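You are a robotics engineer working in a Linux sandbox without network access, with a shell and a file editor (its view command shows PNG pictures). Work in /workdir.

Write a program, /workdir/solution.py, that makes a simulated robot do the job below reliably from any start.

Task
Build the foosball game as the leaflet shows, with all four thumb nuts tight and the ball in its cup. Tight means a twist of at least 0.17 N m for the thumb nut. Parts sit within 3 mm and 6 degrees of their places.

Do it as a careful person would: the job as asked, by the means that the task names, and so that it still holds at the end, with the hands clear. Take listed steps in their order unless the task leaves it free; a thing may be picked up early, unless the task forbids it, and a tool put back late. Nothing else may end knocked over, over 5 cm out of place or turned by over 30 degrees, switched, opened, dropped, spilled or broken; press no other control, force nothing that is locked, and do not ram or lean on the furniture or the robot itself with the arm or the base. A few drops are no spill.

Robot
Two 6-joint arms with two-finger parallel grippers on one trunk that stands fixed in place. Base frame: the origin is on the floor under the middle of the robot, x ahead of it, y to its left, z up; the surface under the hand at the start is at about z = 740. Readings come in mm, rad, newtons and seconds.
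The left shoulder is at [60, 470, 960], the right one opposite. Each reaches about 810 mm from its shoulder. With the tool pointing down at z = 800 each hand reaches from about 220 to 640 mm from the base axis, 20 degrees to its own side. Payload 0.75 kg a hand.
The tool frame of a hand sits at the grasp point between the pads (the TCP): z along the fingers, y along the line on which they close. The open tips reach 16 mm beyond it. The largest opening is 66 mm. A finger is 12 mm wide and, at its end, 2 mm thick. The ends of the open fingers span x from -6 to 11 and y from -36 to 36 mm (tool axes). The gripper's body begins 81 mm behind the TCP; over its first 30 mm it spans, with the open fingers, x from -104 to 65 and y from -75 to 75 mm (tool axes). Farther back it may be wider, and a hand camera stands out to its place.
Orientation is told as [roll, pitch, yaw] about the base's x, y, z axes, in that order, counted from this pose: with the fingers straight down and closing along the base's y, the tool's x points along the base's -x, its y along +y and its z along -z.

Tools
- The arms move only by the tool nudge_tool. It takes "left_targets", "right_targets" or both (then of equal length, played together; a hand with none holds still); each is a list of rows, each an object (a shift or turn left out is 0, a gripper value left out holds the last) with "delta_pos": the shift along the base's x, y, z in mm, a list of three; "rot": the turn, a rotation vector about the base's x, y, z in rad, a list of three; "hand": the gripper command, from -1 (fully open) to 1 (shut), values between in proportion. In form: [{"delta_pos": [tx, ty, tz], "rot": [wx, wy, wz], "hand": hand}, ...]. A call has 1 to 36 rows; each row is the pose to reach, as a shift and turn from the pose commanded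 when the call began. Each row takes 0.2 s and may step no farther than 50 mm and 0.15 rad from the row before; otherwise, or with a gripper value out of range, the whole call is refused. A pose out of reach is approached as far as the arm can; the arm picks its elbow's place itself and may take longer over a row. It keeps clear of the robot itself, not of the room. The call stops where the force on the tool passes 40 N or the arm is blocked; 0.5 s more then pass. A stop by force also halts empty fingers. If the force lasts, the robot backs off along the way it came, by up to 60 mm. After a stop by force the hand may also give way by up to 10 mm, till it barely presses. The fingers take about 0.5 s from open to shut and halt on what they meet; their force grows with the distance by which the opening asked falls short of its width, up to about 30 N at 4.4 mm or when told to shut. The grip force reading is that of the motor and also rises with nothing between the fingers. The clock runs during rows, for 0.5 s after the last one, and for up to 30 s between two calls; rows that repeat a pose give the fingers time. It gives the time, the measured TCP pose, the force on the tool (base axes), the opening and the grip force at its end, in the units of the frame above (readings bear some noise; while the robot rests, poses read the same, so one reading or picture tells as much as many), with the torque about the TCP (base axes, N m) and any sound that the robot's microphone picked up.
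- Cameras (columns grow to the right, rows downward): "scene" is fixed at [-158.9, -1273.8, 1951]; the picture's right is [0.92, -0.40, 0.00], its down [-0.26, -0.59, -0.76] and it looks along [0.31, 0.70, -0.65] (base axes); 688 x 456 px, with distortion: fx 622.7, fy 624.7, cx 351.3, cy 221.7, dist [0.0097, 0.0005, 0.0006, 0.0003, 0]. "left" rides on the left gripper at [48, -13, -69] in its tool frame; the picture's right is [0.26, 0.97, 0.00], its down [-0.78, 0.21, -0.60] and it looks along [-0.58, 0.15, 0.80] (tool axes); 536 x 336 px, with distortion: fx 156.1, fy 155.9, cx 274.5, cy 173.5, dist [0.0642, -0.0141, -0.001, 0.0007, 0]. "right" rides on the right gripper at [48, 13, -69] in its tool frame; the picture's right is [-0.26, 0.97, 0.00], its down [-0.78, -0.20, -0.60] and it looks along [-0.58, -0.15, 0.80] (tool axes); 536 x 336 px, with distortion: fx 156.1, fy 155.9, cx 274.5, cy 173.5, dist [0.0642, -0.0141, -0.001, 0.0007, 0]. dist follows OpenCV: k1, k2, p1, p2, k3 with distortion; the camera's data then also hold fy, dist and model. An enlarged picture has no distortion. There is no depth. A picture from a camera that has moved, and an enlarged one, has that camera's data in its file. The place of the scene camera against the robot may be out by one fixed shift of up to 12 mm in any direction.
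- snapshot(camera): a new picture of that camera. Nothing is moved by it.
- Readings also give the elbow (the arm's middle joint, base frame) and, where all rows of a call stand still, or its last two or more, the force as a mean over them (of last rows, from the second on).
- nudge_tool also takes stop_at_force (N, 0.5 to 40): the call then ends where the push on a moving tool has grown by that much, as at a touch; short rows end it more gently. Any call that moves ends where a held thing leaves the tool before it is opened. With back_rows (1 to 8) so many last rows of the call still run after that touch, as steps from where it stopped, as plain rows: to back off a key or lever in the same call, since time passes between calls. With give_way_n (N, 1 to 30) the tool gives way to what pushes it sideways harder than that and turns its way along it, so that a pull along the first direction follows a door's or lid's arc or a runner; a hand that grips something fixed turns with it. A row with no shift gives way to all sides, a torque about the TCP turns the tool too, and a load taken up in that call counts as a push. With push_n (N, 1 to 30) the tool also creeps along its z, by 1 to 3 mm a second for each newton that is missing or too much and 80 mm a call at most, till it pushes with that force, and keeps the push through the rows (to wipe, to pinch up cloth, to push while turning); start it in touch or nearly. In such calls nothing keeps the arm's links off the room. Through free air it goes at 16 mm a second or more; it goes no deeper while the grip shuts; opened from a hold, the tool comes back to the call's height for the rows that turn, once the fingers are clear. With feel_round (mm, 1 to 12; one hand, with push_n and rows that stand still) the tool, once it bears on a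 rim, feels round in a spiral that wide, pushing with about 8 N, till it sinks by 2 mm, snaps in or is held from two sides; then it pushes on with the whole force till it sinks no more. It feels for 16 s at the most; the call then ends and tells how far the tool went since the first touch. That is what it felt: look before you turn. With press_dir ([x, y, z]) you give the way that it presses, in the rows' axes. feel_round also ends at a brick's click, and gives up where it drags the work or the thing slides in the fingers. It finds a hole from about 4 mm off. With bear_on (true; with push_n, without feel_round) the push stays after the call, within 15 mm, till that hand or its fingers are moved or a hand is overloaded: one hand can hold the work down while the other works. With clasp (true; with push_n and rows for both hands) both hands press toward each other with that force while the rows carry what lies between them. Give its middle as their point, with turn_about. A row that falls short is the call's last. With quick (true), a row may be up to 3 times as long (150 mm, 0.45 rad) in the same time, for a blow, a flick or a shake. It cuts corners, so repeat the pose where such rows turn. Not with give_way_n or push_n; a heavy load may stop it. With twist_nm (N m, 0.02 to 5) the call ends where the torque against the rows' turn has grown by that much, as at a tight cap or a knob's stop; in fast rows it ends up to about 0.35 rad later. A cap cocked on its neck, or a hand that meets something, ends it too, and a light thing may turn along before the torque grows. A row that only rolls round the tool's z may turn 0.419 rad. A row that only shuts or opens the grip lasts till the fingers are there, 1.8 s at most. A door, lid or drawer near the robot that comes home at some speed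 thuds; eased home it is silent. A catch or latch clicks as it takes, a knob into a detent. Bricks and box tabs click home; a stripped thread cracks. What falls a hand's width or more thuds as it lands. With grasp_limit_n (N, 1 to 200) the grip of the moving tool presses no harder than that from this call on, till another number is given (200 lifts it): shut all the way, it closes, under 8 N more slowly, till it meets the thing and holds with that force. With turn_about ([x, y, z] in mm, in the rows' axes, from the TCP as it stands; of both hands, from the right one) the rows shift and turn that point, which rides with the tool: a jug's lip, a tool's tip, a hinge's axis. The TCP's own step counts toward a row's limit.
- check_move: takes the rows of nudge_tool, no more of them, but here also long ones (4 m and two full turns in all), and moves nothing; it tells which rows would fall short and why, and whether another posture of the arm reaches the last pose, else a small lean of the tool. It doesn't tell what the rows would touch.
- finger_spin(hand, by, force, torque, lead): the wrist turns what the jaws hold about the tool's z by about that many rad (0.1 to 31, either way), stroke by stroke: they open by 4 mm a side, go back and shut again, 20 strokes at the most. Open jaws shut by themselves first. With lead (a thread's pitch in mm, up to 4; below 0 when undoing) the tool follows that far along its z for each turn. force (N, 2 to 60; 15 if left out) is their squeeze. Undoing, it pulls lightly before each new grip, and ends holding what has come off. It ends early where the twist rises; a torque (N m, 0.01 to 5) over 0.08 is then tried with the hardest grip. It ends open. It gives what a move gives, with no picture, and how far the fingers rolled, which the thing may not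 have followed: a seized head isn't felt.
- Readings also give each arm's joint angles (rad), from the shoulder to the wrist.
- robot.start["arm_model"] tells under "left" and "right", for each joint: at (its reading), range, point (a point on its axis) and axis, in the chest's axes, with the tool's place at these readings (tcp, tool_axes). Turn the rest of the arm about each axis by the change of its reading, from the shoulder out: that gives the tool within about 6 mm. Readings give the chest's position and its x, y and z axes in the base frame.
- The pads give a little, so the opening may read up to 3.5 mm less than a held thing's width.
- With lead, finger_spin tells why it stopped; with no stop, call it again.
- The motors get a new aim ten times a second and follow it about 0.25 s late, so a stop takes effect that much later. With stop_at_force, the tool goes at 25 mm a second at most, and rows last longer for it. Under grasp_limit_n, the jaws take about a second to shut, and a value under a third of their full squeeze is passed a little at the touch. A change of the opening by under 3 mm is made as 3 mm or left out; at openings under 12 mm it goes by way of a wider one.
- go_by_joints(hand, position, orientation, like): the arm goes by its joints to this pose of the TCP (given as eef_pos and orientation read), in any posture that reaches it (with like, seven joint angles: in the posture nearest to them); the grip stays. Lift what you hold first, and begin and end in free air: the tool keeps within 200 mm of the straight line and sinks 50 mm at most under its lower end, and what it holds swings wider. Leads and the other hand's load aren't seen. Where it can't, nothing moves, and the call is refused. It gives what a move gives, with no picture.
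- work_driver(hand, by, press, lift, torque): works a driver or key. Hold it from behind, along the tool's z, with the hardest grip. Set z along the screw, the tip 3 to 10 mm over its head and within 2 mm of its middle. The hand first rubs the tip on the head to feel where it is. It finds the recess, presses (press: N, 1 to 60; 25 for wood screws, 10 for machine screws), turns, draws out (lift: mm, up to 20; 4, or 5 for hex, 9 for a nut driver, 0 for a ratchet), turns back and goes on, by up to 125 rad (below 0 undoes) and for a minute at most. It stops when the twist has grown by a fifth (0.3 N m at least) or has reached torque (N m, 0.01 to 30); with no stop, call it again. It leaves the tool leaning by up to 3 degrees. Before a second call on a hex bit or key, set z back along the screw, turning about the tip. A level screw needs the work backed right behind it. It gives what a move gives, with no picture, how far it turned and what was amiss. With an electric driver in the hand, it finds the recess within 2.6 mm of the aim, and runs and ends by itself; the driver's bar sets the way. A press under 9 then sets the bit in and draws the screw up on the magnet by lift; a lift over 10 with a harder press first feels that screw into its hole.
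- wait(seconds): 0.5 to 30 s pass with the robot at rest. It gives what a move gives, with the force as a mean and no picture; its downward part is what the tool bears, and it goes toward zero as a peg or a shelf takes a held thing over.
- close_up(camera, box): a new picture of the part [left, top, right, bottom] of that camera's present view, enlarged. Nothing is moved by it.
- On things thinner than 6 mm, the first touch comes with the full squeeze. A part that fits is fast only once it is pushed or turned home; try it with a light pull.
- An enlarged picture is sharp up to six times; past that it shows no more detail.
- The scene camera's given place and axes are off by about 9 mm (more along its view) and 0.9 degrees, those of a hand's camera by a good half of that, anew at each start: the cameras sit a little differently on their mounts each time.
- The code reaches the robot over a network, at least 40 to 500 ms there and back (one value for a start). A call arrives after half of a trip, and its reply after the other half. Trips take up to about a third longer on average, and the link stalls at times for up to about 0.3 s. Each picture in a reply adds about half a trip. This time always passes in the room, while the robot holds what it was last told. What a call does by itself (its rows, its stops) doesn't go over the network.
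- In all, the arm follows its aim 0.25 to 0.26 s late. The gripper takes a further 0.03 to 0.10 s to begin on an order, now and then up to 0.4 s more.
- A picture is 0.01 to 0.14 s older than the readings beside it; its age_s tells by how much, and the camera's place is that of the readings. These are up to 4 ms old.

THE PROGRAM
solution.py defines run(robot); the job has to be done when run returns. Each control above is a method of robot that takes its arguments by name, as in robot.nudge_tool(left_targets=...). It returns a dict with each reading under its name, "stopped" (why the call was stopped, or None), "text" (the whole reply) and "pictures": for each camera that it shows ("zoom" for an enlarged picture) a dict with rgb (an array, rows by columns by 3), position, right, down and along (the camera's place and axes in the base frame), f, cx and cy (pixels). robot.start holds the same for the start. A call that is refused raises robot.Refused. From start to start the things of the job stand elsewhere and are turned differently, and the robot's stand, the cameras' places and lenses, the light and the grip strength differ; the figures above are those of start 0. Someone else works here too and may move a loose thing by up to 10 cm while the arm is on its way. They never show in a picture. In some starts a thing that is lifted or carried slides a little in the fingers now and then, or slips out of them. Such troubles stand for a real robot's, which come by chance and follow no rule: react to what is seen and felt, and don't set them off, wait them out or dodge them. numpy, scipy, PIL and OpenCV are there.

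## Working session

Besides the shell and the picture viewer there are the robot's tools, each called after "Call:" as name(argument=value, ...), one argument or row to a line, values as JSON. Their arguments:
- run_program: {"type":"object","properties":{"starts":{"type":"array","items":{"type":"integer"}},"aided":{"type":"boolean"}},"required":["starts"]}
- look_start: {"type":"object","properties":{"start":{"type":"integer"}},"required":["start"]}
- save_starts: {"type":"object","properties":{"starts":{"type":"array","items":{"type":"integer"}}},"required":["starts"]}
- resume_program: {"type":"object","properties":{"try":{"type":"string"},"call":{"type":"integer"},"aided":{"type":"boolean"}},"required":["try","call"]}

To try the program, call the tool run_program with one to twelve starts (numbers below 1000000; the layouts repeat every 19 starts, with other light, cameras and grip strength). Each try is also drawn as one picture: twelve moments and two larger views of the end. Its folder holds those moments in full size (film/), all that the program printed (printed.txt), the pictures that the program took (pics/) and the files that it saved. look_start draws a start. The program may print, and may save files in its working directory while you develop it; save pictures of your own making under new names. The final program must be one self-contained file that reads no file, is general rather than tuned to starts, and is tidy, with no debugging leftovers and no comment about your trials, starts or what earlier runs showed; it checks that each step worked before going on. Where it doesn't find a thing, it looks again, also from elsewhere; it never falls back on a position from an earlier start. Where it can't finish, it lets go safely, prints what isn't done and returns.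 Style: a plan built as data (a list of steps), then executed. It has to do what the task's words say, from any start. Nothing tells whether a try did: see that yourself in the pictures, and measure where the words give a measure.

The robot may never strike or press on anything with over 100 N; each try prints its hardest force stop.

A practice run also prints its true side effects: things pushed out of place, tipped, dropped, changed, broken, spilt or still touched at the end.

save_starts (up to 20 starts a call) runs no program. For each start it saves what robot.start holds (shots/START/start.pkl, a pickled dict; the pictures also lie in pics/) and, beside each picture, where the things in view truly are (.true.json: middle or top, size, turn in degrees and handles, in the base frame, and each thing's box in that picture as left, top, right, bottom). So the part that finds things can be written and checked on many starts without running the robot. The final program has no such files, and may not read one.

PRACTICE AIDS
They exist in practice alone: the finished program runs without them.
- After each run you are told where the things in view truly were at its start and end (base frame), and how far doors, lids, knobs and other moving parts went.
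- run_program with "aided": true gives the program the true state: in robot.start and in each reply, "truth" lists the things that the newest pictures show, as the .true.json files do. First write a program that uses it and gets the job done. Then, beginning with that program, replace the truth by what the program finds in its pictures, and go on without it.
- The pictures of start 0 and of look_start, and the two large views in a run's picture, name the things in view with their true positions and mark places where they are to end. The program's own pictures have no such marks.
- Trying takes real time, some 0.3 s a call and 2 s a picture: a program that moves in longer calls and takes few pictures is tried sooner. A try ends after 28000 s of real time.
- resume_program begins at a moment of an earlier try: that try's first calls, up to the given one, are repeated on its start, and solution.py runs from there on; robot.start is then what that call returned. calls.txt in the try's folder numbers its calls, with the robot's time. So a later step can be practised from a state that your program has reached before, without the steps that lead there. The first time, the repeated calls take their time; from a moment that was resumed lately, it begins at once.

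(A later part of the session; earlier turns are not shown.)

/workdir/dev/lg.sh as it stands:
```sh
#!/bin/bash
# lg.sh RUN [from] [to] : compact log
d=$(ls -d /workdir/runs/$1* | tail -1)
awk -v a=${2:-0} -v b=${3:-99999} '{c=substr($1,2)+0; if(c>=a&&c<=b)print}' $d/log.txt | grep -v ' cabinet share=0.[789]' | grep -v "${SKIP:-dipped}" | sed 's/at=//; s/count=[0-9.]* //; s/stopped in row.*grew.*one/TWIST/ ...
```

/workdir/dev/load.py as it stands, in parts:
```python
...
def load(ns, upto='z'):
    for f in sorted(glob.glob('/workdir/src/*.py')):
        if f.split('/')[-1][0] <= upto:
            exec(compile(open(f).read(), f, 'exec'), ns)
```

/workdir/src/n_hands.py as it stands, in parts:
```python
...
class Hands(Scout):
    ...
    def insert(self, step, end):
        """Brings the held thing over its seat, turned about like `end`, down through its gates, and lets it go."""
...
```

View /workdir/start0/pics/000_scene.png

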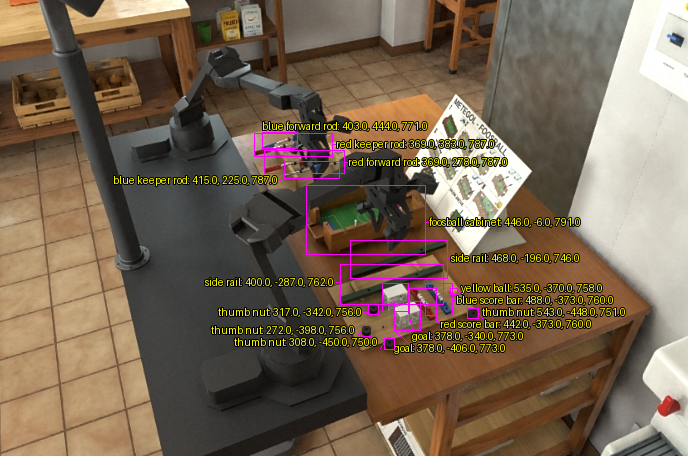

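```bash
cd /workdir && SKIP='dipped\|hauled\|kept' W=150 dev/lg.sh 038_start2 1177 1580 | awk 'NR<=62 || /trouble|leg|pin |refound|score bar/' | head -130; cat runs/038_start2/printed.txt | tail -30 | cut -c1-200
```

```text
c1177 t1710 TRUTH off=red forward rod [-2, 5, 0] t9; red keeper rod [-2, 5, 0] t9; blue keeper rod [-2, -3, 0] t9; blue forward rod [1, 0, 0] t9
c1177 t1710 CHECKPOINT done=12 cpu=220
c1180 t1718 #324 refound blue score bar q=0.81 (485.6,-314.0,749.8|-96 t3)
c1180 t1718 #326 refound ball q=0.67 (518.7,-314.9,802.7|-8 t1)
c1180 t1718 leg arm=right cost=1.00 last=True start=(481.6,-342.2,767.6|84 t10) end=(303.2,-90.0,839.9|-7 t9)
c1183 t1724 #327 blue score bar s=0.83 (484.3,-314.1,749.6|-96 t1)
c1185 t1727 close in miss=[0.52 0.85 2.11]
c1187 t1729 shut opening=15.00 miss=[ 0.07 0.49 0.2 -0.48 1.77 0.18]
c1190 t1731 #328 blue score bar s=0.80 (483.1,-313.3,774.8|-97 t3)
c1194 t1741 #329 blue score bar s=0.73 (329.1,-93.9,852.6|173 t2)
c1197 t1742 #331 blue score bar s=0.72 (331.4,-92.8,839.3|173 t2)
c1198 t1745 dip aim=[0. 0. 0.] tried=[ 0.06 1.48 -0.01] height=1.50
c1199 t1747 dip aim=[0. 0. 0.] tried=[ 0.46 -0.59 0 ] height=1.82
c1200 t1748 peck height=-5.72 offset=[ 0.71 -0.29 0 ]
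c1202 t1748 #333 blue score bar s=0.74 (331.9,-91.8,825.4|173 t0)
c1202 t1748 seen height=-5.67 offset=[ 0.43 -0.5 0. ]
c1212 t1758 #337 blue score bar s=0.73 (331.1,-93.2,821.6|174 t0)
c1212 t1758 seated miss=[[0.2, -0.4, -0.3], [0.2, 0.8, -0.4]] s=0.73
c1213 t1758 TRUTH off=red forward rod [-2, 5, 0] t9; red keeper rod [-2, 5, 0] t9; blue keeper rod [-2, -3, 0] t9; blue forward rod [1, 0, 0] t9
c1213 t1758 CHECKPOINT done=13 cpu=225
c1215 t1762 #339 refound red score bar q=0.80 (439.4,-307.9,747.8|84 t3)
c1215 t1762 trouble text=no hand can bring a red score bar to its seat
c1224 t1787 #342 refound red score bar q=0.82 (439.7,-309.1,747.9|84 t2)
c1224 t1787 trouble text=no hand can bring a red score bar to its seat
c1235 t1809 close in miss=[ 0.11 -1.02 1.4 ]
c1237 t1812 pin opening=4.80
c1241 t1816 pull pin=5 whole=(75,0) gone=[27.43 -3.65 0.06] opening=4.80 to=(365.8,49.6,740.0|-102 t0)
c1248 t1827 #347 refound red score bar q=0.79 (439.5,-308.9,748.0|84 t2)
c1248 t1827 trouble text=no hand can bring a red score bar to its seat
c1259 t1849 close in miss=[1.23 0.97 1.68]
c1261 t1852 pin opening=4.80
c1266 t1857 pull pin=4 whole=(15,-26) gone=[ 15.42 -28.05 -0.07] opening=4.80 to=(373.7,21.9,740.0|-105 t0)
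c1275 t1866 close in miss=[-0.25 0.16 1.18]
c1277 t1868 pin opening=4.80
c1282 t1873 pull pin=5 whole=(65,37) gone=[25.62 14.09 0.1 ] opening=4.80 to=(392.0,40.3,740.0|-109 t0)
c1288 t1879 pull pin=5 whole=(15,26) gone=[14.56 27.7 -0.17] opening=4.80 to=(407.5,67.2,740.0|-108 t0)
c1295 t1885 #354 cabinet s=0.65 (411.3,72.6,739.3|-108 t0)
c1297 t1888 close in miss=[-0.68 -0.96 1.05]
c1299 t1891 pin opening=4.80
c1306 t1898 pull pin=4 whole=(-23,-39) gone=[-18.63 -31.99 -0.07] opening=4.80 to=(401.5,40.7,740.0|-105 t0)
c1309 t1900 pull pin=4 whole=(-8,-13) gone=[ -9.47 -11.58 0.12] opening=4.80 to=(396.8,29.1,740.0|-103 t0)
c1318 t1909 close in miss=[ 0.52 -0.05 0.27]
c1320 t1911 pin opening=4.80
c1324 t1915 pull pin=5 whole=(23,39) gone=[12.59 23.43 -0.14] opening=4.80 to=(409.6,53.1,740.0|-103 t0)
c1328 t1919 pull pin=5 whole=(8,13) gone=[ 5.52 13.28 0.4 ] opening=4.80 to=(415.4,65.6,740.0|-103 t0)
c1331 t1922 pull pin=5 whole=(-13,7) gone=[-12.47 8.17 -0.2 ] opening=4.80 to=(410.1,70.1,740.0|-100 t0)
c1337 t1928 pull pin=5 whole=(-13,-8) gone=[-18.76 -15.5 0.04] opening=4.60 to=(395.4,52.5,740.0|-98 t0)
c1343 t1933 pull pin=5 whole=(-7,13) gone=[-10.67 9.86 0.22] opening=4.60 to=(391.6,59.4,740.0|-95 t0)
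c1347 t1937 pull pin=5 whole=(13,7) gone=[15.27 11.61 -0.1 ] opening=4.80 to=(402.7,72.7,740.0|-97 t0)
c1350 t1940 pull pin=5 whole=(13,-8) gone=[12.4 -3.33 -0.14] opening=4.80 to=(410.4,72.6,740.0|-99 t0)
c1354 t1944 pull pin=5 whole=(-8,-13) gone=[ -7.32 -10.83 0.18] opening=4.80 to=(402.8,61.3,740.0|-99 t0)
c1360 t1949 pull pin=5 whole=(-13,7) gone=[-18.51 3.06 0.02] opening=4.60 to=(383.9,54.1,740.0|-97 t0)
c1365 t1954 pull pin=5 whole=(-7,13) gone=[-10.73 10.76 -0.05] opening=4.80 to=(388.1,68.4,740.0|-93 t0)
c1368 t1957 pull pin=5 whole=(13,-8) gone=[13.15 -4. 0.01] opening=4.60 to=(394.9,66.5,740.0|-95 t0)
c1374 t1962 pull pin=5 whole=(-8,-13) gone=[-16.14 -23.47 0.13] opening=4.80 to=(381.4,42.2,740.0|-94 t0)
c1377 t1965 pull pin=5 whole=(0,15) gone=[-3.58 12.32 -0.14] opening=4.80 to=(381.9,53.4,740.0|-93 t0)
c1381 t1969 pull pin=5 whole=(8,13) gone=[ 8.86 13.31 0.1 ] opening=4.80 to=(390.5,66.4,740.0|-93 t0)
c1384 t1972 pull pin=5 whole=(-13,7) gone=[-12.31 6.47 -0.08] opening=4.80 to=(383.8,70.6,740.0|-90 t0)
c1387 t1975 pull pin=5 whole=(15,0) gone=[11.96 -0.38 0.19] opening=4.80 to=(390.6,72.2,740.0|-93 t0)
c1390 t1978 pull pin=5 whole=(13,-8) gone=[13.15 -3.43 -0.3 ] opening=4.60 to=(397.4,71.5,740.0|-95 t0)
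c1396 t1983 pull pin=5 whole=(-13,-8) gone=[-20.88 -16.95 0.07] opening=4.80 to=(382.2,52.2,740.0|-93 t0)
c1400 t1987 pull pin=5 whole=(8,13) gone=[ 6.67 10.28 0.15] opening=4.80 to=(388.4,62.9,740.0|-93 t0)
c1471 t2055 pin opening=4.80
c1511 t2097 #400 refound red score bar q=0.79 (439.5,-308.9,748.2|-96 t1)
c1511 t2097 leg arm=right cost=3.81 last=False start=(438.9,-311.5,766.7|84 t1) end=(227.3,79.6,758.5|-75 t0)
c1514 t2102 #401 red score bar s=0.79 (437.9,-309.2,747.4|84 t1)
c1522 t2111 #402 red score bar s=0.70 (438.8,-308.6,773.7|84 t2)
c1526 t2120 #403 red score bar s=0.66 (224.9,75.7,762.7|-75 t2)
c1535 t2139 #405 refound red score bar q=0.76 (225.5,74.2,741.2|-75 t1)
c1535 t2139 leg arm=left cost=0.50 last=True start=(226.4,69.9,759.2|105 t9) end=(432.1,152.3,839.9|172 t9)
c1538 t2143 #406 red score bar s=0.64 (225.6,73.7,739.7|-75 t4)
c1539 t2145 trouble text=the left hand is not near its aim
c1546 t2154 #409 refound red score bar q=0.76 (225.3,74.2,740.8|-75 t1)
c1546 t2154 leg arm=left cost=0.74 last=True start=(229.2,58.4,758.9|105 t9) end=(444.7,148.4,839.9|172 t9)
c1549 t2158 #410 red score bar s=0.60 (223.8,73.4,740.3|-75 t4)
c1550 t2159 trouble text=the left hand is not near its aim
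c1557 t2168 #413 refound red score bar q=0.75 (224.8,74.3,741.9|-75 t2)
c1557 t2168 leg arm=left cost=0.75 last=True start=(223.5,81.7,759.8|105 t9) end=(436.1,149.3,839.9|-8 t9)
c1560 t2172 #414 red score bar s=0.72 (222.5,77.7,750.3|-75 t5)
c1560 t2172 leg arm=left cost=0.52 last=True start=(220.6,85.5,766.1|105 t5) end=(419.4,151.5,837.0|172 t0)
c1563 t2175 #415 red score bar s=0.67 (222.0,78.9,751.3|-74 t5)
c1564 t2176 trouble text=the left hand is not near its aim
c1571 t2184 #418 refound red score bar q=0.030 (222.0,78.9,751.3|-74 t5)
c1573 t2186 #420 refound red score bar q=0.31 (432.4,132.5,777.8|172 t81)
c1573 t2186 trouble text=the red score bar is not where it was
red score bar: no hand can bring a red score bar to its seat
red score bar: no hand can bring a red score bar to its seat
red score bar: no hand can bring a red score bar to its seat
red score bar: the left hand is not near its aim
red score bar: the left hand is not near its aim
red score bar: the left hand is not near its aim
red score bar: the red score bar is not where it was
left: ['red score bar', 'ball in its cup']
off: red forward rod [1, 5, 0] t9; red keeper rod [-2, 3, 0] t9; blue keeper rod [-3, -8, 0] t9; blue forward rod [2, -2, 0] t9
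done 13
calls 1578 t 2193 cpu 287
```

```bash
cd /workdir && ls runs/038_start2; sed -n '1536,1541p' runs/038_start2/calls.txt | cut -c1-400; SKIP='xxxx' W=200 dev/lg.sh 038_start2 1526 1566
```

```text
calls.txt
ck1038.pkl
ck1177.pkl
ck1213.pkl
ck165.pkl
ck228.pkl
ck264.pkl
ck299.pkl
ck333.pkl
ck366.pkl
ck403.pkl
ck62.pkl
ck637.pkl
ck777.pkl
ck903.pkl
film.png
log.txt
printed.txt
rec
solution.py
1536 2143.4 s nudge_tool
1537 2143.4 s close_up
1538 2143.6 s close_up
1539 2145.0 s nudge_tool
1540 2145.7 s nudge_tool
1541 2146.7 s nudge_tool
c1526 t2120 #403 red score bar s=0.66 (224.9,75.7,762.7|-75 t2)
c1528 t2124 dipped miss=[ 0.5 0.44 -0.41 -1.3 -2.75 -3.23] joints=[-0.16 -0.97 2.63 0.64 -1.99 -0.06] side=[1, 1, 1, 1, -1, 1] bias=[-0.08 0.78 -2.32 0.46 1.77 2.27]
c1535 t2139 #404 kept red score bar q=0.73 (225.5,74.2,741.2|-75 t1)
c1535 t2139 #405 refound red score bar q=0.76 (225.5,74.2,741.2|-75 t1)
c1535 t2139 leg arm=left cost=0.50 last=True start=(226.4,69.9,759.2|105 t9) end=(432.1,152.3,839.9|172 t9)
c1538 t2143 #406 red score bar s=0.64 (225.6,73.7,739.7|-75 t4)
c1539 t2145 trouble text=the left hand is not near its aim
c1546 t2154 #408 kept red score bar q=0.73 (225.3,74.2,740.8|-75 t1)
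c1546 t2154 #409 refound red score bar q=0.76 (225.3,74.2,740.8|-75 t1)
c1546 t2154 leg arm=left cost=0.74 last=True start=(229.2,58.4,758.9|105 t9) end=(444.7,148.4,839.9|172 t9)
c1549 t2158 #410 red score bar s=0.60 (223.8,73.4,740.3|-75 t4)
c1550 t2159 trouble text=the left hand is not near its aim
c1557 t2168 #412 kept red score bar q=0.72 (224.8,74.3,741.9|-75 t2)
c1557 t2168 #413 refound red score bar q=0.75 (224.8,74.3,741.9|-75 t2)
c1557 t2168 leg arm=left cost=0.75 last=True start=(223.5,81.7,759.8|105 t9) end=(436.1,149.3,839.9|-8 t9)
c1560 t2172 #414 red score bar s=0.72 (222.5,77.7,750.3|-75 t5)
c1560 t2172 leg arm=left cost=0.52 last=True start=(220.6,85.5,766.1|105 t5) end=(419.4,151.5,837.0|172 t0)
c1563 t2175 #415 red score bar s=0.67 (222.0,78.9,751.3|-74 t5)
c1564 t2176 trouble text=the left hand is not near its aim
```

```bash
cd /workdir && python3 dev/show.py 038_start2 403,406,410,414,415,420 0.8
```

```text
(no output)
```

View /tmp/m.png

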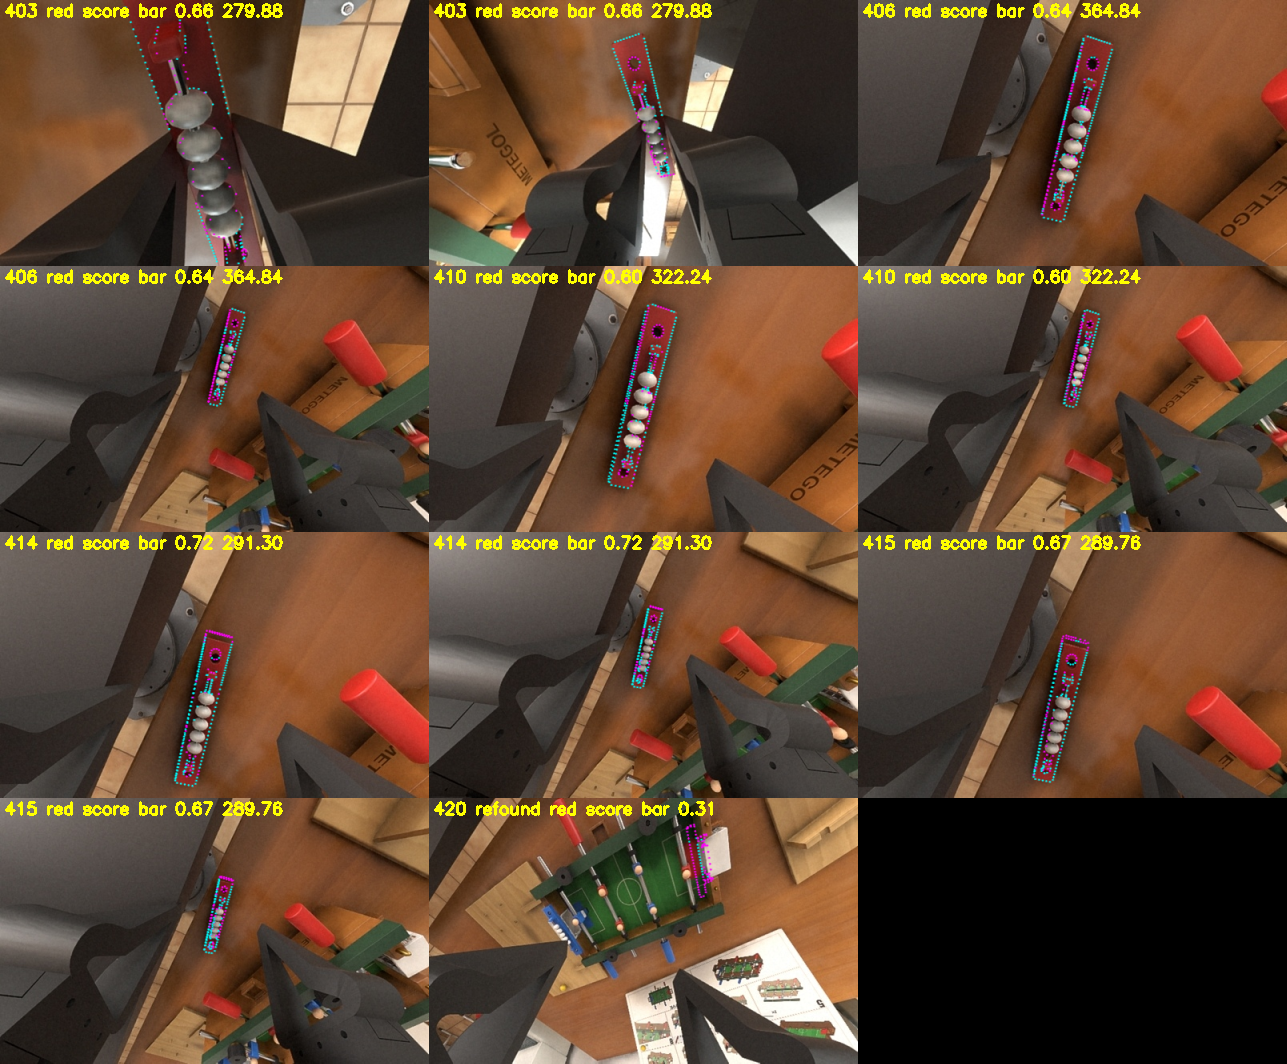

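```bash
cd /workdir && SKIP='dipped\|hauled\|kept' W=150 dev/lg.sh 038_start8 172 330 | grep -v "cabinet s=" | awk '!/ dip aim| peck /' | head -70
```

```text
c172 t312 TRUTH off=
c172 t312 CHECKPOINT done=1 cpu=82
c174 t321 #63 refound goal q=0.61 (377.3,-499.0,775.1|134 t89)
c174 t321 #65 refound thumb nut q=0.77 (317.9,-498.0,743.1|-2 t15)
c174 t321 leg arm=right cost=9.27 last=False start=(413.2,-464.4,782.6|44 t46) end=(310.4,-5.4,817.8|135 t45)
c177 t330 #66 goal s=0.80 (378.9,-496.8,772.5|134 t89)
c179 t333 close in miss=[1.15 0.18 0.54]
c181 t336 shut opening=31.50 miss=[ 0.04 -0.18 -0.39 0 0.41 -1.11]
c184 t338 #67 goal s=0.64 (378.4,-497.5,802.9|134 t90)
c187 t345 #68 goal s=0.61 (301.7,0.3,786.9|-135 t3)
c195 t358 #70 refound goal q=0.60 (302.6,5.1,761.1|-135 t5)
c198 t371 #71 goal s=0.57 (293.5,-0.7,756.7|-134 t5)
c198 t371 #72 mesh side=-1 mesh=0.11 (293.5,-0.7,756.7|-134 t5)
c200 t375 #73 goal s=0.53 (296.9,3.3,753.4|-134 t6)
c200 t375 #74 mesh side=1 mesh=0.055 (296.9,3.3,753.4|-134 t6)
c200 t375 leg arm=left cost=0.54 last=True start=(303.5,4.6,807.1|136 t6) end=(308.3,60.4,819.0|-152 t0)
c203 t382 #75 goal s=0.39 (295.6,4.2,755.3|44 t3)
c203 t382 trouble text=the goal is not as it was
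c211 t400 #78 refound goal q=0.59 (303.3,5.0,762.2|-135 t5)
c214 t412 #79 goal s=0.51 (295.4,-3.3,757.0|-135 t4)
c214 t412 #80 mesh side=-1 mesh=0.11 (295.4,-3.3,757.0|-135 t4)
c216 t420 #81 goal s=0.58 (295.9,1.1,748.0|-133 t4)
c216 t420 #82 mesh side=1 mesh=0.029 (295.9,1.1,748.0|-133 t4)
c216 t420 leg arm=left cost=0.77 last=True start=(298.0,3.8,802.0|-44 t4) end=(304.0,58.7,819.0|28 t0)
c220 t431 #83 goal s=0.57 (297.4,7.9,747.9|46 t5)
c222 t435 close in miss=[ 1.09 -0.92 -0.23]
c224 t438 shut opening=26.80 miss=[-0.38 -0.12 0.36 1.23 0.79 -1.32]
c224 t438 trouble text=the fingers did not get the goal
c232 t462 #86 refound goal q=0.63 (324.8,-8.1,796.4|-129 t90)
c232 t462 leg arm=left cost=10.98 last=False start=(288.3,21.9,816.6|141 t27) end=(326.6,14.0,830.5|-0 t39)
c236 t479 #87 goal s=0.73 (325.9,-7.4,793.1|-129 t82)
c236 t479 leg arm=left cost=9.22 last=False start=(290.7,20.8,820.1|141 t28) end=(327.3,11.8,825.3|-150 t42)
c239 t483 #88 goal s=0.71 (325.5,-7.2,793.2|-129 t81)
c241 t487 close in miss=[-2.09 -0.84 0.23]
c242 t489 close in miss=[-1.31 0.13 0.14]
c244 t492 shut opening=31.70 miss=[-0.25 -0.21 -0.23 0.39 -1.02 1.06]
c247 t493 #89 goal s=0.38 (326.2,-7.1,817.5|-130 t80)
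c247 t493 #90 goal s=0.91 (325.3,-5.6,805.5|-129 t82)
c250 t499 #91 goal s=0.91 (322.8,9.0,795.1|-60 t14)
c260 t516 #93 goal s=0.79 (309.2,7.0,768.8|-61 t1)
c260 t516 #94 mesh side=-1 mesh=0.007 (309.2,7.0,768.8|-61 t1)
c263 t526 #95 goal s=0.93 (312.3,5.6,768.5|-61 t0)
c263 t526 #96 mesh side=1 mesh=0.024 (312.3,5.6,768.5|-61 t0)
c263 t526 leg arm=left cost=0.74 last=True start=(324.9,12.4,822.6|-151 t0) end=(293.2,52.8,819.0|28 t0)
c267 t535 #97 goal s=0.84 (313.1,3.1,770.0|-61 t5)
c269 t539 close in miss=[-1.32 0.34 -0.24]
c271 t542 shut opening=31.50 miss=[-0.04 0.21 0.05 1.48 1.46 -1.47]
c274 t543 #98 goal s=0.96 (316.8,7.2,790.6|-61 t7)
c277 t551 #99 goal s=0.93 (305.9,59.0,842.0|118 t1)
c280 t552 #101 goal s=0.97 (305.1,60.0,829.9|119 t0)
c285 t559 #103 goal s=0.98 (305.8,57.0,820.7|119 t2)
c285 t559 seen height=-0.38 offset=[-2.36 0.08 0. ]
c289 t564 #105 goal s=0.98 (305.6,57.0,821.3|118 t1)
c289 t564 seen height=0.36 offset=[-2.01 0.39 -0.01]
c293 t568 #107 goal s=0.98 (305.1,59.7,817.4|119 t0)
c293 t568 seen height=-3.91 offset=[ 0.09 -0.71 0 ]
c301 t579 #109 goal s=0.93 (306.2,59.3,769.4|119 t1)
c301 t579 seen height=-3.22 offset=[-0.9 -1.31 0. ]
c311 t590 #113 goal s=0.77 (308.0,54.4,767.0|116 t9)
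c311 t590 seated miss=[[-5.4, 1.0, 4.4], [-5.8, -0.2, -0.5]] s=0.77
c311 t590 trouble text=the goal is not in its seat
c324 t621 #117 goal s=0.76 (308.7,54.9,766.5|116 t9)
c324 t621 seated miss=[[-5.5, 0.7, 4.0], [-5.9, -0.6, -1.1]] s=0.76
c330 t636 close in miss=[0.25 0.28 1.28]
```

```bash
cd /workdir && python3 dev/show.py 038_start8 66n,67n,68n,70,71,73,75,86,87n,93,95,113n 0.8
```

```text
(no output)
```

View /tmp/m.png

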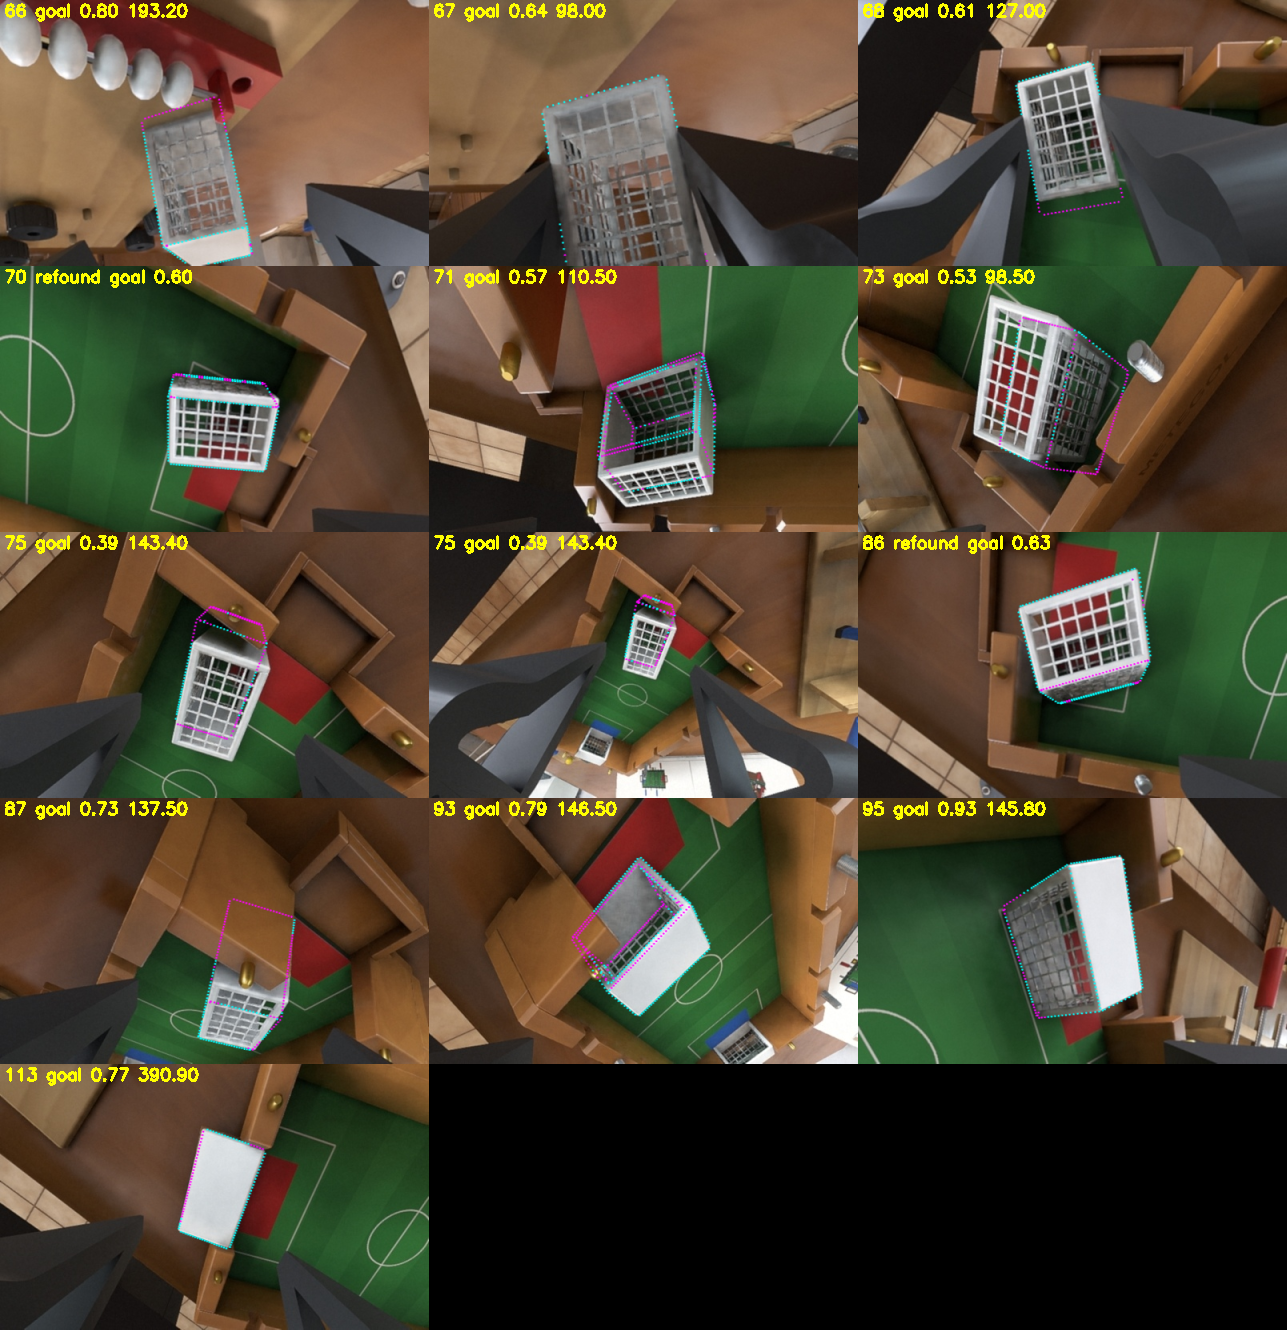

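```bash
cd /workdir && python3 - <<'E'
import json,glob
for s in range(14):
    T={}
    for f in sorted(glob.glob('/workdir/shots/%d/pics/*.true.json'%s)):
        d=json.load(open(f))
        for t in d['things']: T[(t['name'],tuple(t['centre']))]=t
    out=[]
    for t in T.values():
        n=t['name']; z=t['foot_top_z'][0]
        odd=(t['tilt']>10) or ('rod' in n and z<750) or ('rail' in n and z<752) or ('rod' not in n and 'rail' not in n and 'cab' not in n and abs(z-748)>1.5)
        if 'cab' in n: out.insert(0,'cab%s y%d'%([int(v) for v in t['centre'][:2]],t['yaw']))
        elif odd: out.append('%s%s t%d y%d'%(n.replace('thumb ','').replace('score ','').replace('side ',''),[int(v) for v in t['centre']],t['tilt'],t['yaw']))
    print(s,len(T),'; '.join(out))
E
cat src/f_finding.py
```

```text
0 16 cab[446, -6] y-179; blue forward rod[403, 444, 771] t0 y-79; rail[468, -196, 746] t0 y1; nut[308, -450, 750] t14 y-9; nut[543, -448, 751] t48 y123
1 16 cab[466, 2] y-16; nut[263, -248, 751] t90 y100; nut[416, -404, 748] t0 y68
2 16 cab[456, 30] y175; nut[277, -390, 748] t0 y0
3 16 cab[470, -64] y7; goal[423, -465, 768] t19 y71; nut[316, -454, 748] t0 y141
4 16 cab[482, -52] y170; blue forward rod[396, 435, 771] t0 y-94; red bar[570, -451, 759] t7 y1; nut[307, -453, 748] t0 y-43
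5 16 cab[546, 20] y-178; nut[357, -351, 748] t0 y48; nut[414, -345, 751] t90 y-7
6 16 cab[439, 52] y8; goal[391, -410, 770] t12 y165; yellow ball[531, -404, 749] t0 y-42
7 16 cab[420, -17] y-90; nut[273, -454, 748] t0 y12
8 16 cab[446, -68] y-95; nut[264, -503, 748] t0 y-154; nut[313, -500, 750] t14 y-74
9 16 cab[601, -65] y174; rail[490, -242, 761] t3 y-4; yellow ball[687, -451, 749] t0 y151; nut[453, -458, 751] t90 y-175; nut[504, -454, 748] t0 y-113
10 16 cab[534, -66] y-88; red bar[478, -502, 752] t0 y89; nut[630, -507, 751] t90 y-10
11 16 cab[451, 25] y-177; nut[368, -350, 748] t0 y17
12 16 cab[572, 112] y-10; nut[612, -304, 748] t0 y-1; nut[413, -304, 748] t0 y-124; nut[525, -299, 748] t0 y95
13 16 cab[466, -43] y-172; yellow ball[408, -499, 749] t0 y95


# ---------------------------------------------------------------- finding things by their colours

class Colours:
    """How much each pixel of a view looks like each material, from 0 to 1."""

    def __init__(self, view, masks=()):
        self.view = view
        weights = np.float32([1, 1, 0.7]) / 0.09
        image, looks = (view.image - view.tint).astype(np.float32) * weights, LOOKS * weights
        gaps = (looks ** 2).sum(1) - 2 * image @ looks.T
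        self.maps = np.exp((gaps.min(-1, keepdims=True) - gaps) / 2).astype(np.float16)
        columns, rows = np.arange(2, view.size[0], 4), np.arange(2, view.size[1], 4)
        rays = view.rays(grid(columns, rows))
        covered = (cast(view.blockers() + list(masks), view.eye, rays)[3] >= 0) | (rays[:, 2] > -0.45)
        covered = cv2.dilate(covered.reshape(len(columns), -1).T.astype(np.uint8), np.ones((3, 3)))
        self.free = np.pad(cv2.resize(covered, tuple(view.size), interpolation=cv2.INTER_NEAREST)[1:-1, 1:-1] == 0, 1)
        self.maps *= self.free[..., None]

    def at(self, pixels, materials):
        """The likeness at these pixels, and whether they are in sight."""
        x, y = (np.clip(pixels[..., k] + 0.5, 0, self.view.size[k] - 1).astype(np.int32) for k in (0, 1))
        index = y * int(self.view.size[0]) + x
        return self.maps.take(index * len(COLOURS) + materials), self.free.take(index)

    def patch(self, shape, place, most):
        """A grid of pixels over a body, as columns and rows."""
        pixels = self.view.project(apply(place, block(shape.low - 4, shape.high + 4)))[0]
        low, high = np.clip(pixels.min(0), 0, self.view.size), np.clip(pixels.max(0), 0, self.view.size)
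        stride = int(math.sqrt(np.prod(high - low) / most)) + 1
        return [np.arange(int(a), int(b), stride) for a, b in zip(low, high)], stride

    def claim(self, shape, place):
        """Takes away the colours that this body explains."""
        (xs, ys), stride = self.patch(shape, place, 20000)
        _, shown, _, owner = cast([(shape, place)], self.view.eye, self.view.rays(grid(xs, ys)))
        for material in np.unique(shown[owner == 0]):
            mask = np.zeros(self.free.shape, np.uint8)
            x, y = grid(xs, ys)[(owner == 0) & (shown == material)].astype(int).T
            mask[y, x] = 1
            self.maps[cv2.dilate(mask, np.ones((stride + 3, stride + 3))) > 0, material] = 0

    def seeds(self, kind):
        """Pixels in patches of a kind's key colour that aren't far too wide for it."""
        core = cv2.erode((self.maps[..., kind.key] > 0.7).astype(np.uint8), np.ones((2, 2)))[::2, ::2]
        width = 1.2 * np.median(kind.shape.high - kind.shape.low) * self.view.f / (self.view.eye[2] - TABLE)
        wide = cv2.morphologyEx(core, cv2.MORPH_OPEN, np.ones((int(width) + 3,) * 2))
        return 2.0 * np.argwhere(core > cv2.dilate(wide, np.ones((5, 5))))[:, ::-1]


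class Pattern:
    """Points on top of a resting thing with their colours, and a ring round it that lacks its key colour."""

    def __init__(self, kind, up):
        self.rest = kind.resting(up)
        corners = apply(self.rest, kind.shape.corners)[:, :2]
        self.step = float(np.clip(np.ptp(corners, axis=0).min() / 4.5, 4, 12))
        cell = self.step / 4
        xs, ys = (np.arange(low - 3 * self.step, high + 3 * self.step, cell) for low, high in zip(corners.min(0), corners.max(0)))
        height, material = from_above(kind.shape, self.rest, grid(xs, ys))
        points, solid = np.c_[grid(xs, ys), height], np.isfinite(height)

        def depth(mask):
            return distance_transform_edt(mask.reshape(len(xs), -1)).ravel() * cell

        groups = []
        for shown in np.unique(material[solid]):
            inside = depth(solid & (material == shown))
            if inside.max() >= 2.4 and (shown not in UNSURE or shown == np.bincount(material[solid]).argmax() == MATERIAL["net"]):
                count = int(np.clip(math.sqrt((inside > 0).sum()) * cell / 2, 5, 30))
                groups.append((scattered(points[inside >= min(inside.max(), self.step) * 0.55], count), shown, 1))
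            if shown == kind.key:
                self.anchor = points[np.argmax(np.minimum(inside, 2 * self.step) - 0.02 * np.linalg.norm(points, axis=1).clip(0, 400))]
        gap = depth(~solid)
        ring = scattered(points[(gap > 0.9 * self.step) & (gap < 1.4 * self.step), :2], 28)
        nearest = np.linalg.norm(ring[:, None] - points[solid, :2], axis=2).argmin(1)
        groups.append((np.c_[ring, points[solid, 2][nearest]], kind.key, -1))
        order = np.argsort(np.hstack([np.linspace(0, 1, len(group[0])) for group in groups]), kind="stable")
        self.points = (np.vstack([group[0] for group in groups]) - self.anchor)[order]
        self.materials, self.signs = (np.hstack([np.full(len(g[0]), g[k]) for g in groups])[order] for k in (1, 2))
        self.reach = np.linalg.norm(self.points[:, :2], axis=1).max()
        same = len(kind.twins) if up[2] ** 2 > 0.99 and (len(kind.twins) > 2 or norm(self.anchor[:2]) < self.step) else 1
        most = 40 * DEG if kind.square else math.pi / same
        self.yaws = np.arange(-most, most, np.clip(1.2 * self.step / self.reach, 1.5 * DEG, 30 * DEG))

    def scores(self, colours, anchors, yaws, most=None):
        x, y, z = self.points[:most].T
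        cos, sin = np.cos(yaws)[:, None], np.sin(yaws)[:, None]
        points = anchors[:, None] + np.stack([cos * x - sin * y, sin * x + cos * y, z + 0 * cos], -1)
        likeness, seen = totals = np.zeros((2,) + points.shape[:2], np.float32)
        for c in colours:
            near = c.view.may_show(anchors, 0.4 * self.reach)
            totals[:, near] += c.at(c.view.project(points[near])[0], self.materials[:most])
        mean, inside = (likeness + 0.04) / (seen + 0.1), self.signs[:most] > 0
        return mean[:, inside].mean(1) - 0.6 * mean[:, ~inside].mean(1)

    def guesses(self, colours, seeds, level, near):
        """The best scores with their poses, for a thing that rests at this level."""
        anchors = np.vstack([c.view.on_level(pixels, level + self.anchor[2]) for c, pixels in zip(colours, seeds)])
        anchors = anchors[np.linalg.norm(anchors[:, :2] - near[0][:2], axis=1) < near[1]]
        anchors = anchors[np.unique(np.rint(anchors[:, :2] / self.step), axis=0, return_index=True)[1]]
        anchors, yaws = np.repeat(anchors, len(self.yaws), 0), np.tile(self.yaws, len(anchors))
        for most, keep in ((10, 4000), (24, 600), (None, 200)):
            scores = np.hstack([self.scores(colours, anchors[k:k + 20000], yaws[k:k + 20000], most)
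                                for k in range(0, len(yaws) + 1, 20000)])
            best = np.argsort(-scores)[:keep]
            scores, anchors, yaws = scores[best], anchors[best], yaws[best]
        return [(score, flat_pose(*anchor, yaw) @ shifted(self.rest, -self.anchor))
                for score, anchor, yaw in zip(scores, anchors, yaws)]


UNSURE = [MATERIAL[name] for name in ("steel", "net", "hole", "brass", "skin")]


def scattered(points, count):
    """Some of the points, each as far as can be from those before it."""
    chosen, gaps = [0], np.full(len(points), np.inf)
    while len(chosen) < min(count, len(points)):
        gaps = np.minimum(gaps, np.linalg.norm(points - points[chosen[-1]], axis=1))
        chosen.append(gaps.argmax())
    return points[chosen]


@functools.lru_cache(maxsize=None)
def patterns(kind):
    return [Pattern(kind, up) for up in kind.rests]


def likeness(colours, kind, place, others):
    """How well the colours in and round a thing's outline agree with this pose, up to 1.

    Every patch of the thing counts alike, however small it shows.
    """
    values, cells, spill = [np.zeros(0)], [np.zeros((0, 3))], 0.0
    for c in colours:
        (xs, ys), stride = c.patch(kind.shape, place, 6000)
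        if min(len(xs), len(ys)) < 3:
            continue
        rays = c.view.rays(grid(xs, ys))
        distance, shown, _, owner = cast([(kind.shape, place)] + list(others), c.view.eye, rays)
        value, seen = c.at(grid(xs, ys), np.where(owner == 0, shown, kind.key))
        inside = seen & (owner == 0) & ~np.isin(shown, UNSURE)
        beside = distance_transform_edt((owner != 0).reshape(len(xs), -1)).ravel()
        beside = seen & (beside * stride > 1.5) & (beside < 5) & ((owner < 0) | (shown != kind.key))
        spill += value[beside].sum(dtype=float)
        points = apply(inverse(place), c.view.eye + rays[inside] * distance[inside, None])
        values.append(value[inside])
        cells.append(np.c_[np.rint(points[:, :2] / (kind.shape.reach / 4)), shown[inside] == kind.key])
    values, cell = np.hstack(values), np.unique(np.vstack(cells), axis=0, return_inverse=True)[1].ravel()
    counts = np.bincount(cell)
    weights = np.minimum(counts, 25)
    return float(np.bincount(cell, values) / counts @ weights / (weights.sum() + 5) * len(values) / (len(values) + spill + 1))


def loose_doubt(kind, place, angle, shift, eye):
    """The doubt about a thing's pose: an angle in degrees, a shift in mm, and twice that toward the eye."""
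    middle = apply(place, kind.shape.middle)
    return (spread(min(angle, 2.5 * shift / kind.shape.reach / DEG), shift, about=middle - place[:3, 3])
            + spread(0, (0, 0, 2 * shift), axes=swing(EZ, unit(eye - middle))))


def in_sight(colours, kind, place):
    """The share of a thing that at least one of the views shows."""
    points = apply(place @ inverse(patterns(kind)[0].rest), patterns(kind)[0].points + patterns(kind)[0].anchor)
    return np.any([c.at(c.view.project(points)[0], 0)[1] for c in colours], axis=0).mean()


def judge(kind, colours, place, doubt, known):
    """Fits a thing to the views: how sure it is that it is there, and its pose."""
    found = fit([c.view for c in colours], kind.shape, place, doubt, known)
    return math.sqrt(found.share * likeness(colours, kind, found.pose, known)), found.pose


def find(kind, colours, known, near, levels=(0, 14, 28)):
    """The best-looking thing of this kind that isn't among the known bodies: its quality and pose.

    `near` is a point and a radius.
    """
    seeds = [c.seeds(kind) for c in colours]
    guesses = [(score - 0.03 * (pattern is not patterns(kind)[0]), place) for pattern in patterns(kind)
               for level in ((0,) if kind.square else levels) for score, place in pattern.guesses(colours, seeds, TABLE + level, near)]
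    guesses.sort(key=lambda guess: -guess[0])
    tried, best = [], (0.0, None)
    for score, place in guesses:
        if len(tried) == (4 if kind.shape.reach > 100 else 10) or score < max(0.3, guesses[0][0] - 0.3 - 0.2 * (best[0] < 0.6)):
            break
        middle = apply(place, kind.shape.middle)
        there = [p for p in tried if norm(middle - apply(p, kind.shape.middle)) < 20]
        if len(there) > 3 or any(p[2, :3] @ place[2, :3] > 0.8 and (len(kind.twins) > 1 and p[2, 2] > 0.9 or p[:3, 0] @ place[:3, 0] > 0.7)
                                 for p in there):
            continue
        tried.append(place)
        best_placed = sorted(colours, key=lambda c: norm(c.view.eye - middle) - 1e3 * in_sight([c], kind, place))[:3]
        eye = best_placed[0].view.eye
        doubt = (spread((0.4, 0.4, 3), (12, 20, 2), place) if kind.square
                 else loose_doubt(kind, place, 8, 0.7 * patterns(kind)[0].step, eye))
        quality, place = judge(kind, best_placed, place, doubt, known)
        if len(colours) > 1 and quality > 0.4 and in_sight(best_placed[:1], kind, place) > 0.8:
            quality = max(quality, judge(kind, best_placed[:1], place, loose_doubt(kind, place, 2, 2, eye), known)[0])
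        quality *= min(1.0, in_sight(colours, kind, place) / (0.4 if kind.square else 0.8))
        if quality > best[0]:
            best = quality, place
    return best


def find_all(kinds, colours, known, near):
    """One thing for each kind of the list, as far as they show; the surest takes its pixels first."""
    kinds, known, things, offers = list(kinds), list(known), [], {}
    while kinds:
        offers = {kind: offers.get(kind) or find(kind, colours, known, near) for kind in set(kinds)}
        kind = max(offers, key=lambda k: offers[k][0])
        quality, place = offers[kind]
        if quality < 0.5:
            break
        things.append(Thing(kind, place))
        record("found", None, kind=kind, quality=quality, pose=place)
        kinds.remove(kind)
        known.append(things[-1].body)
        for c in colours:
            c.claim(*known[-1])
        offers = {other: offer for other, offer in offers.items() if other.key != kind.key}
    return things
```

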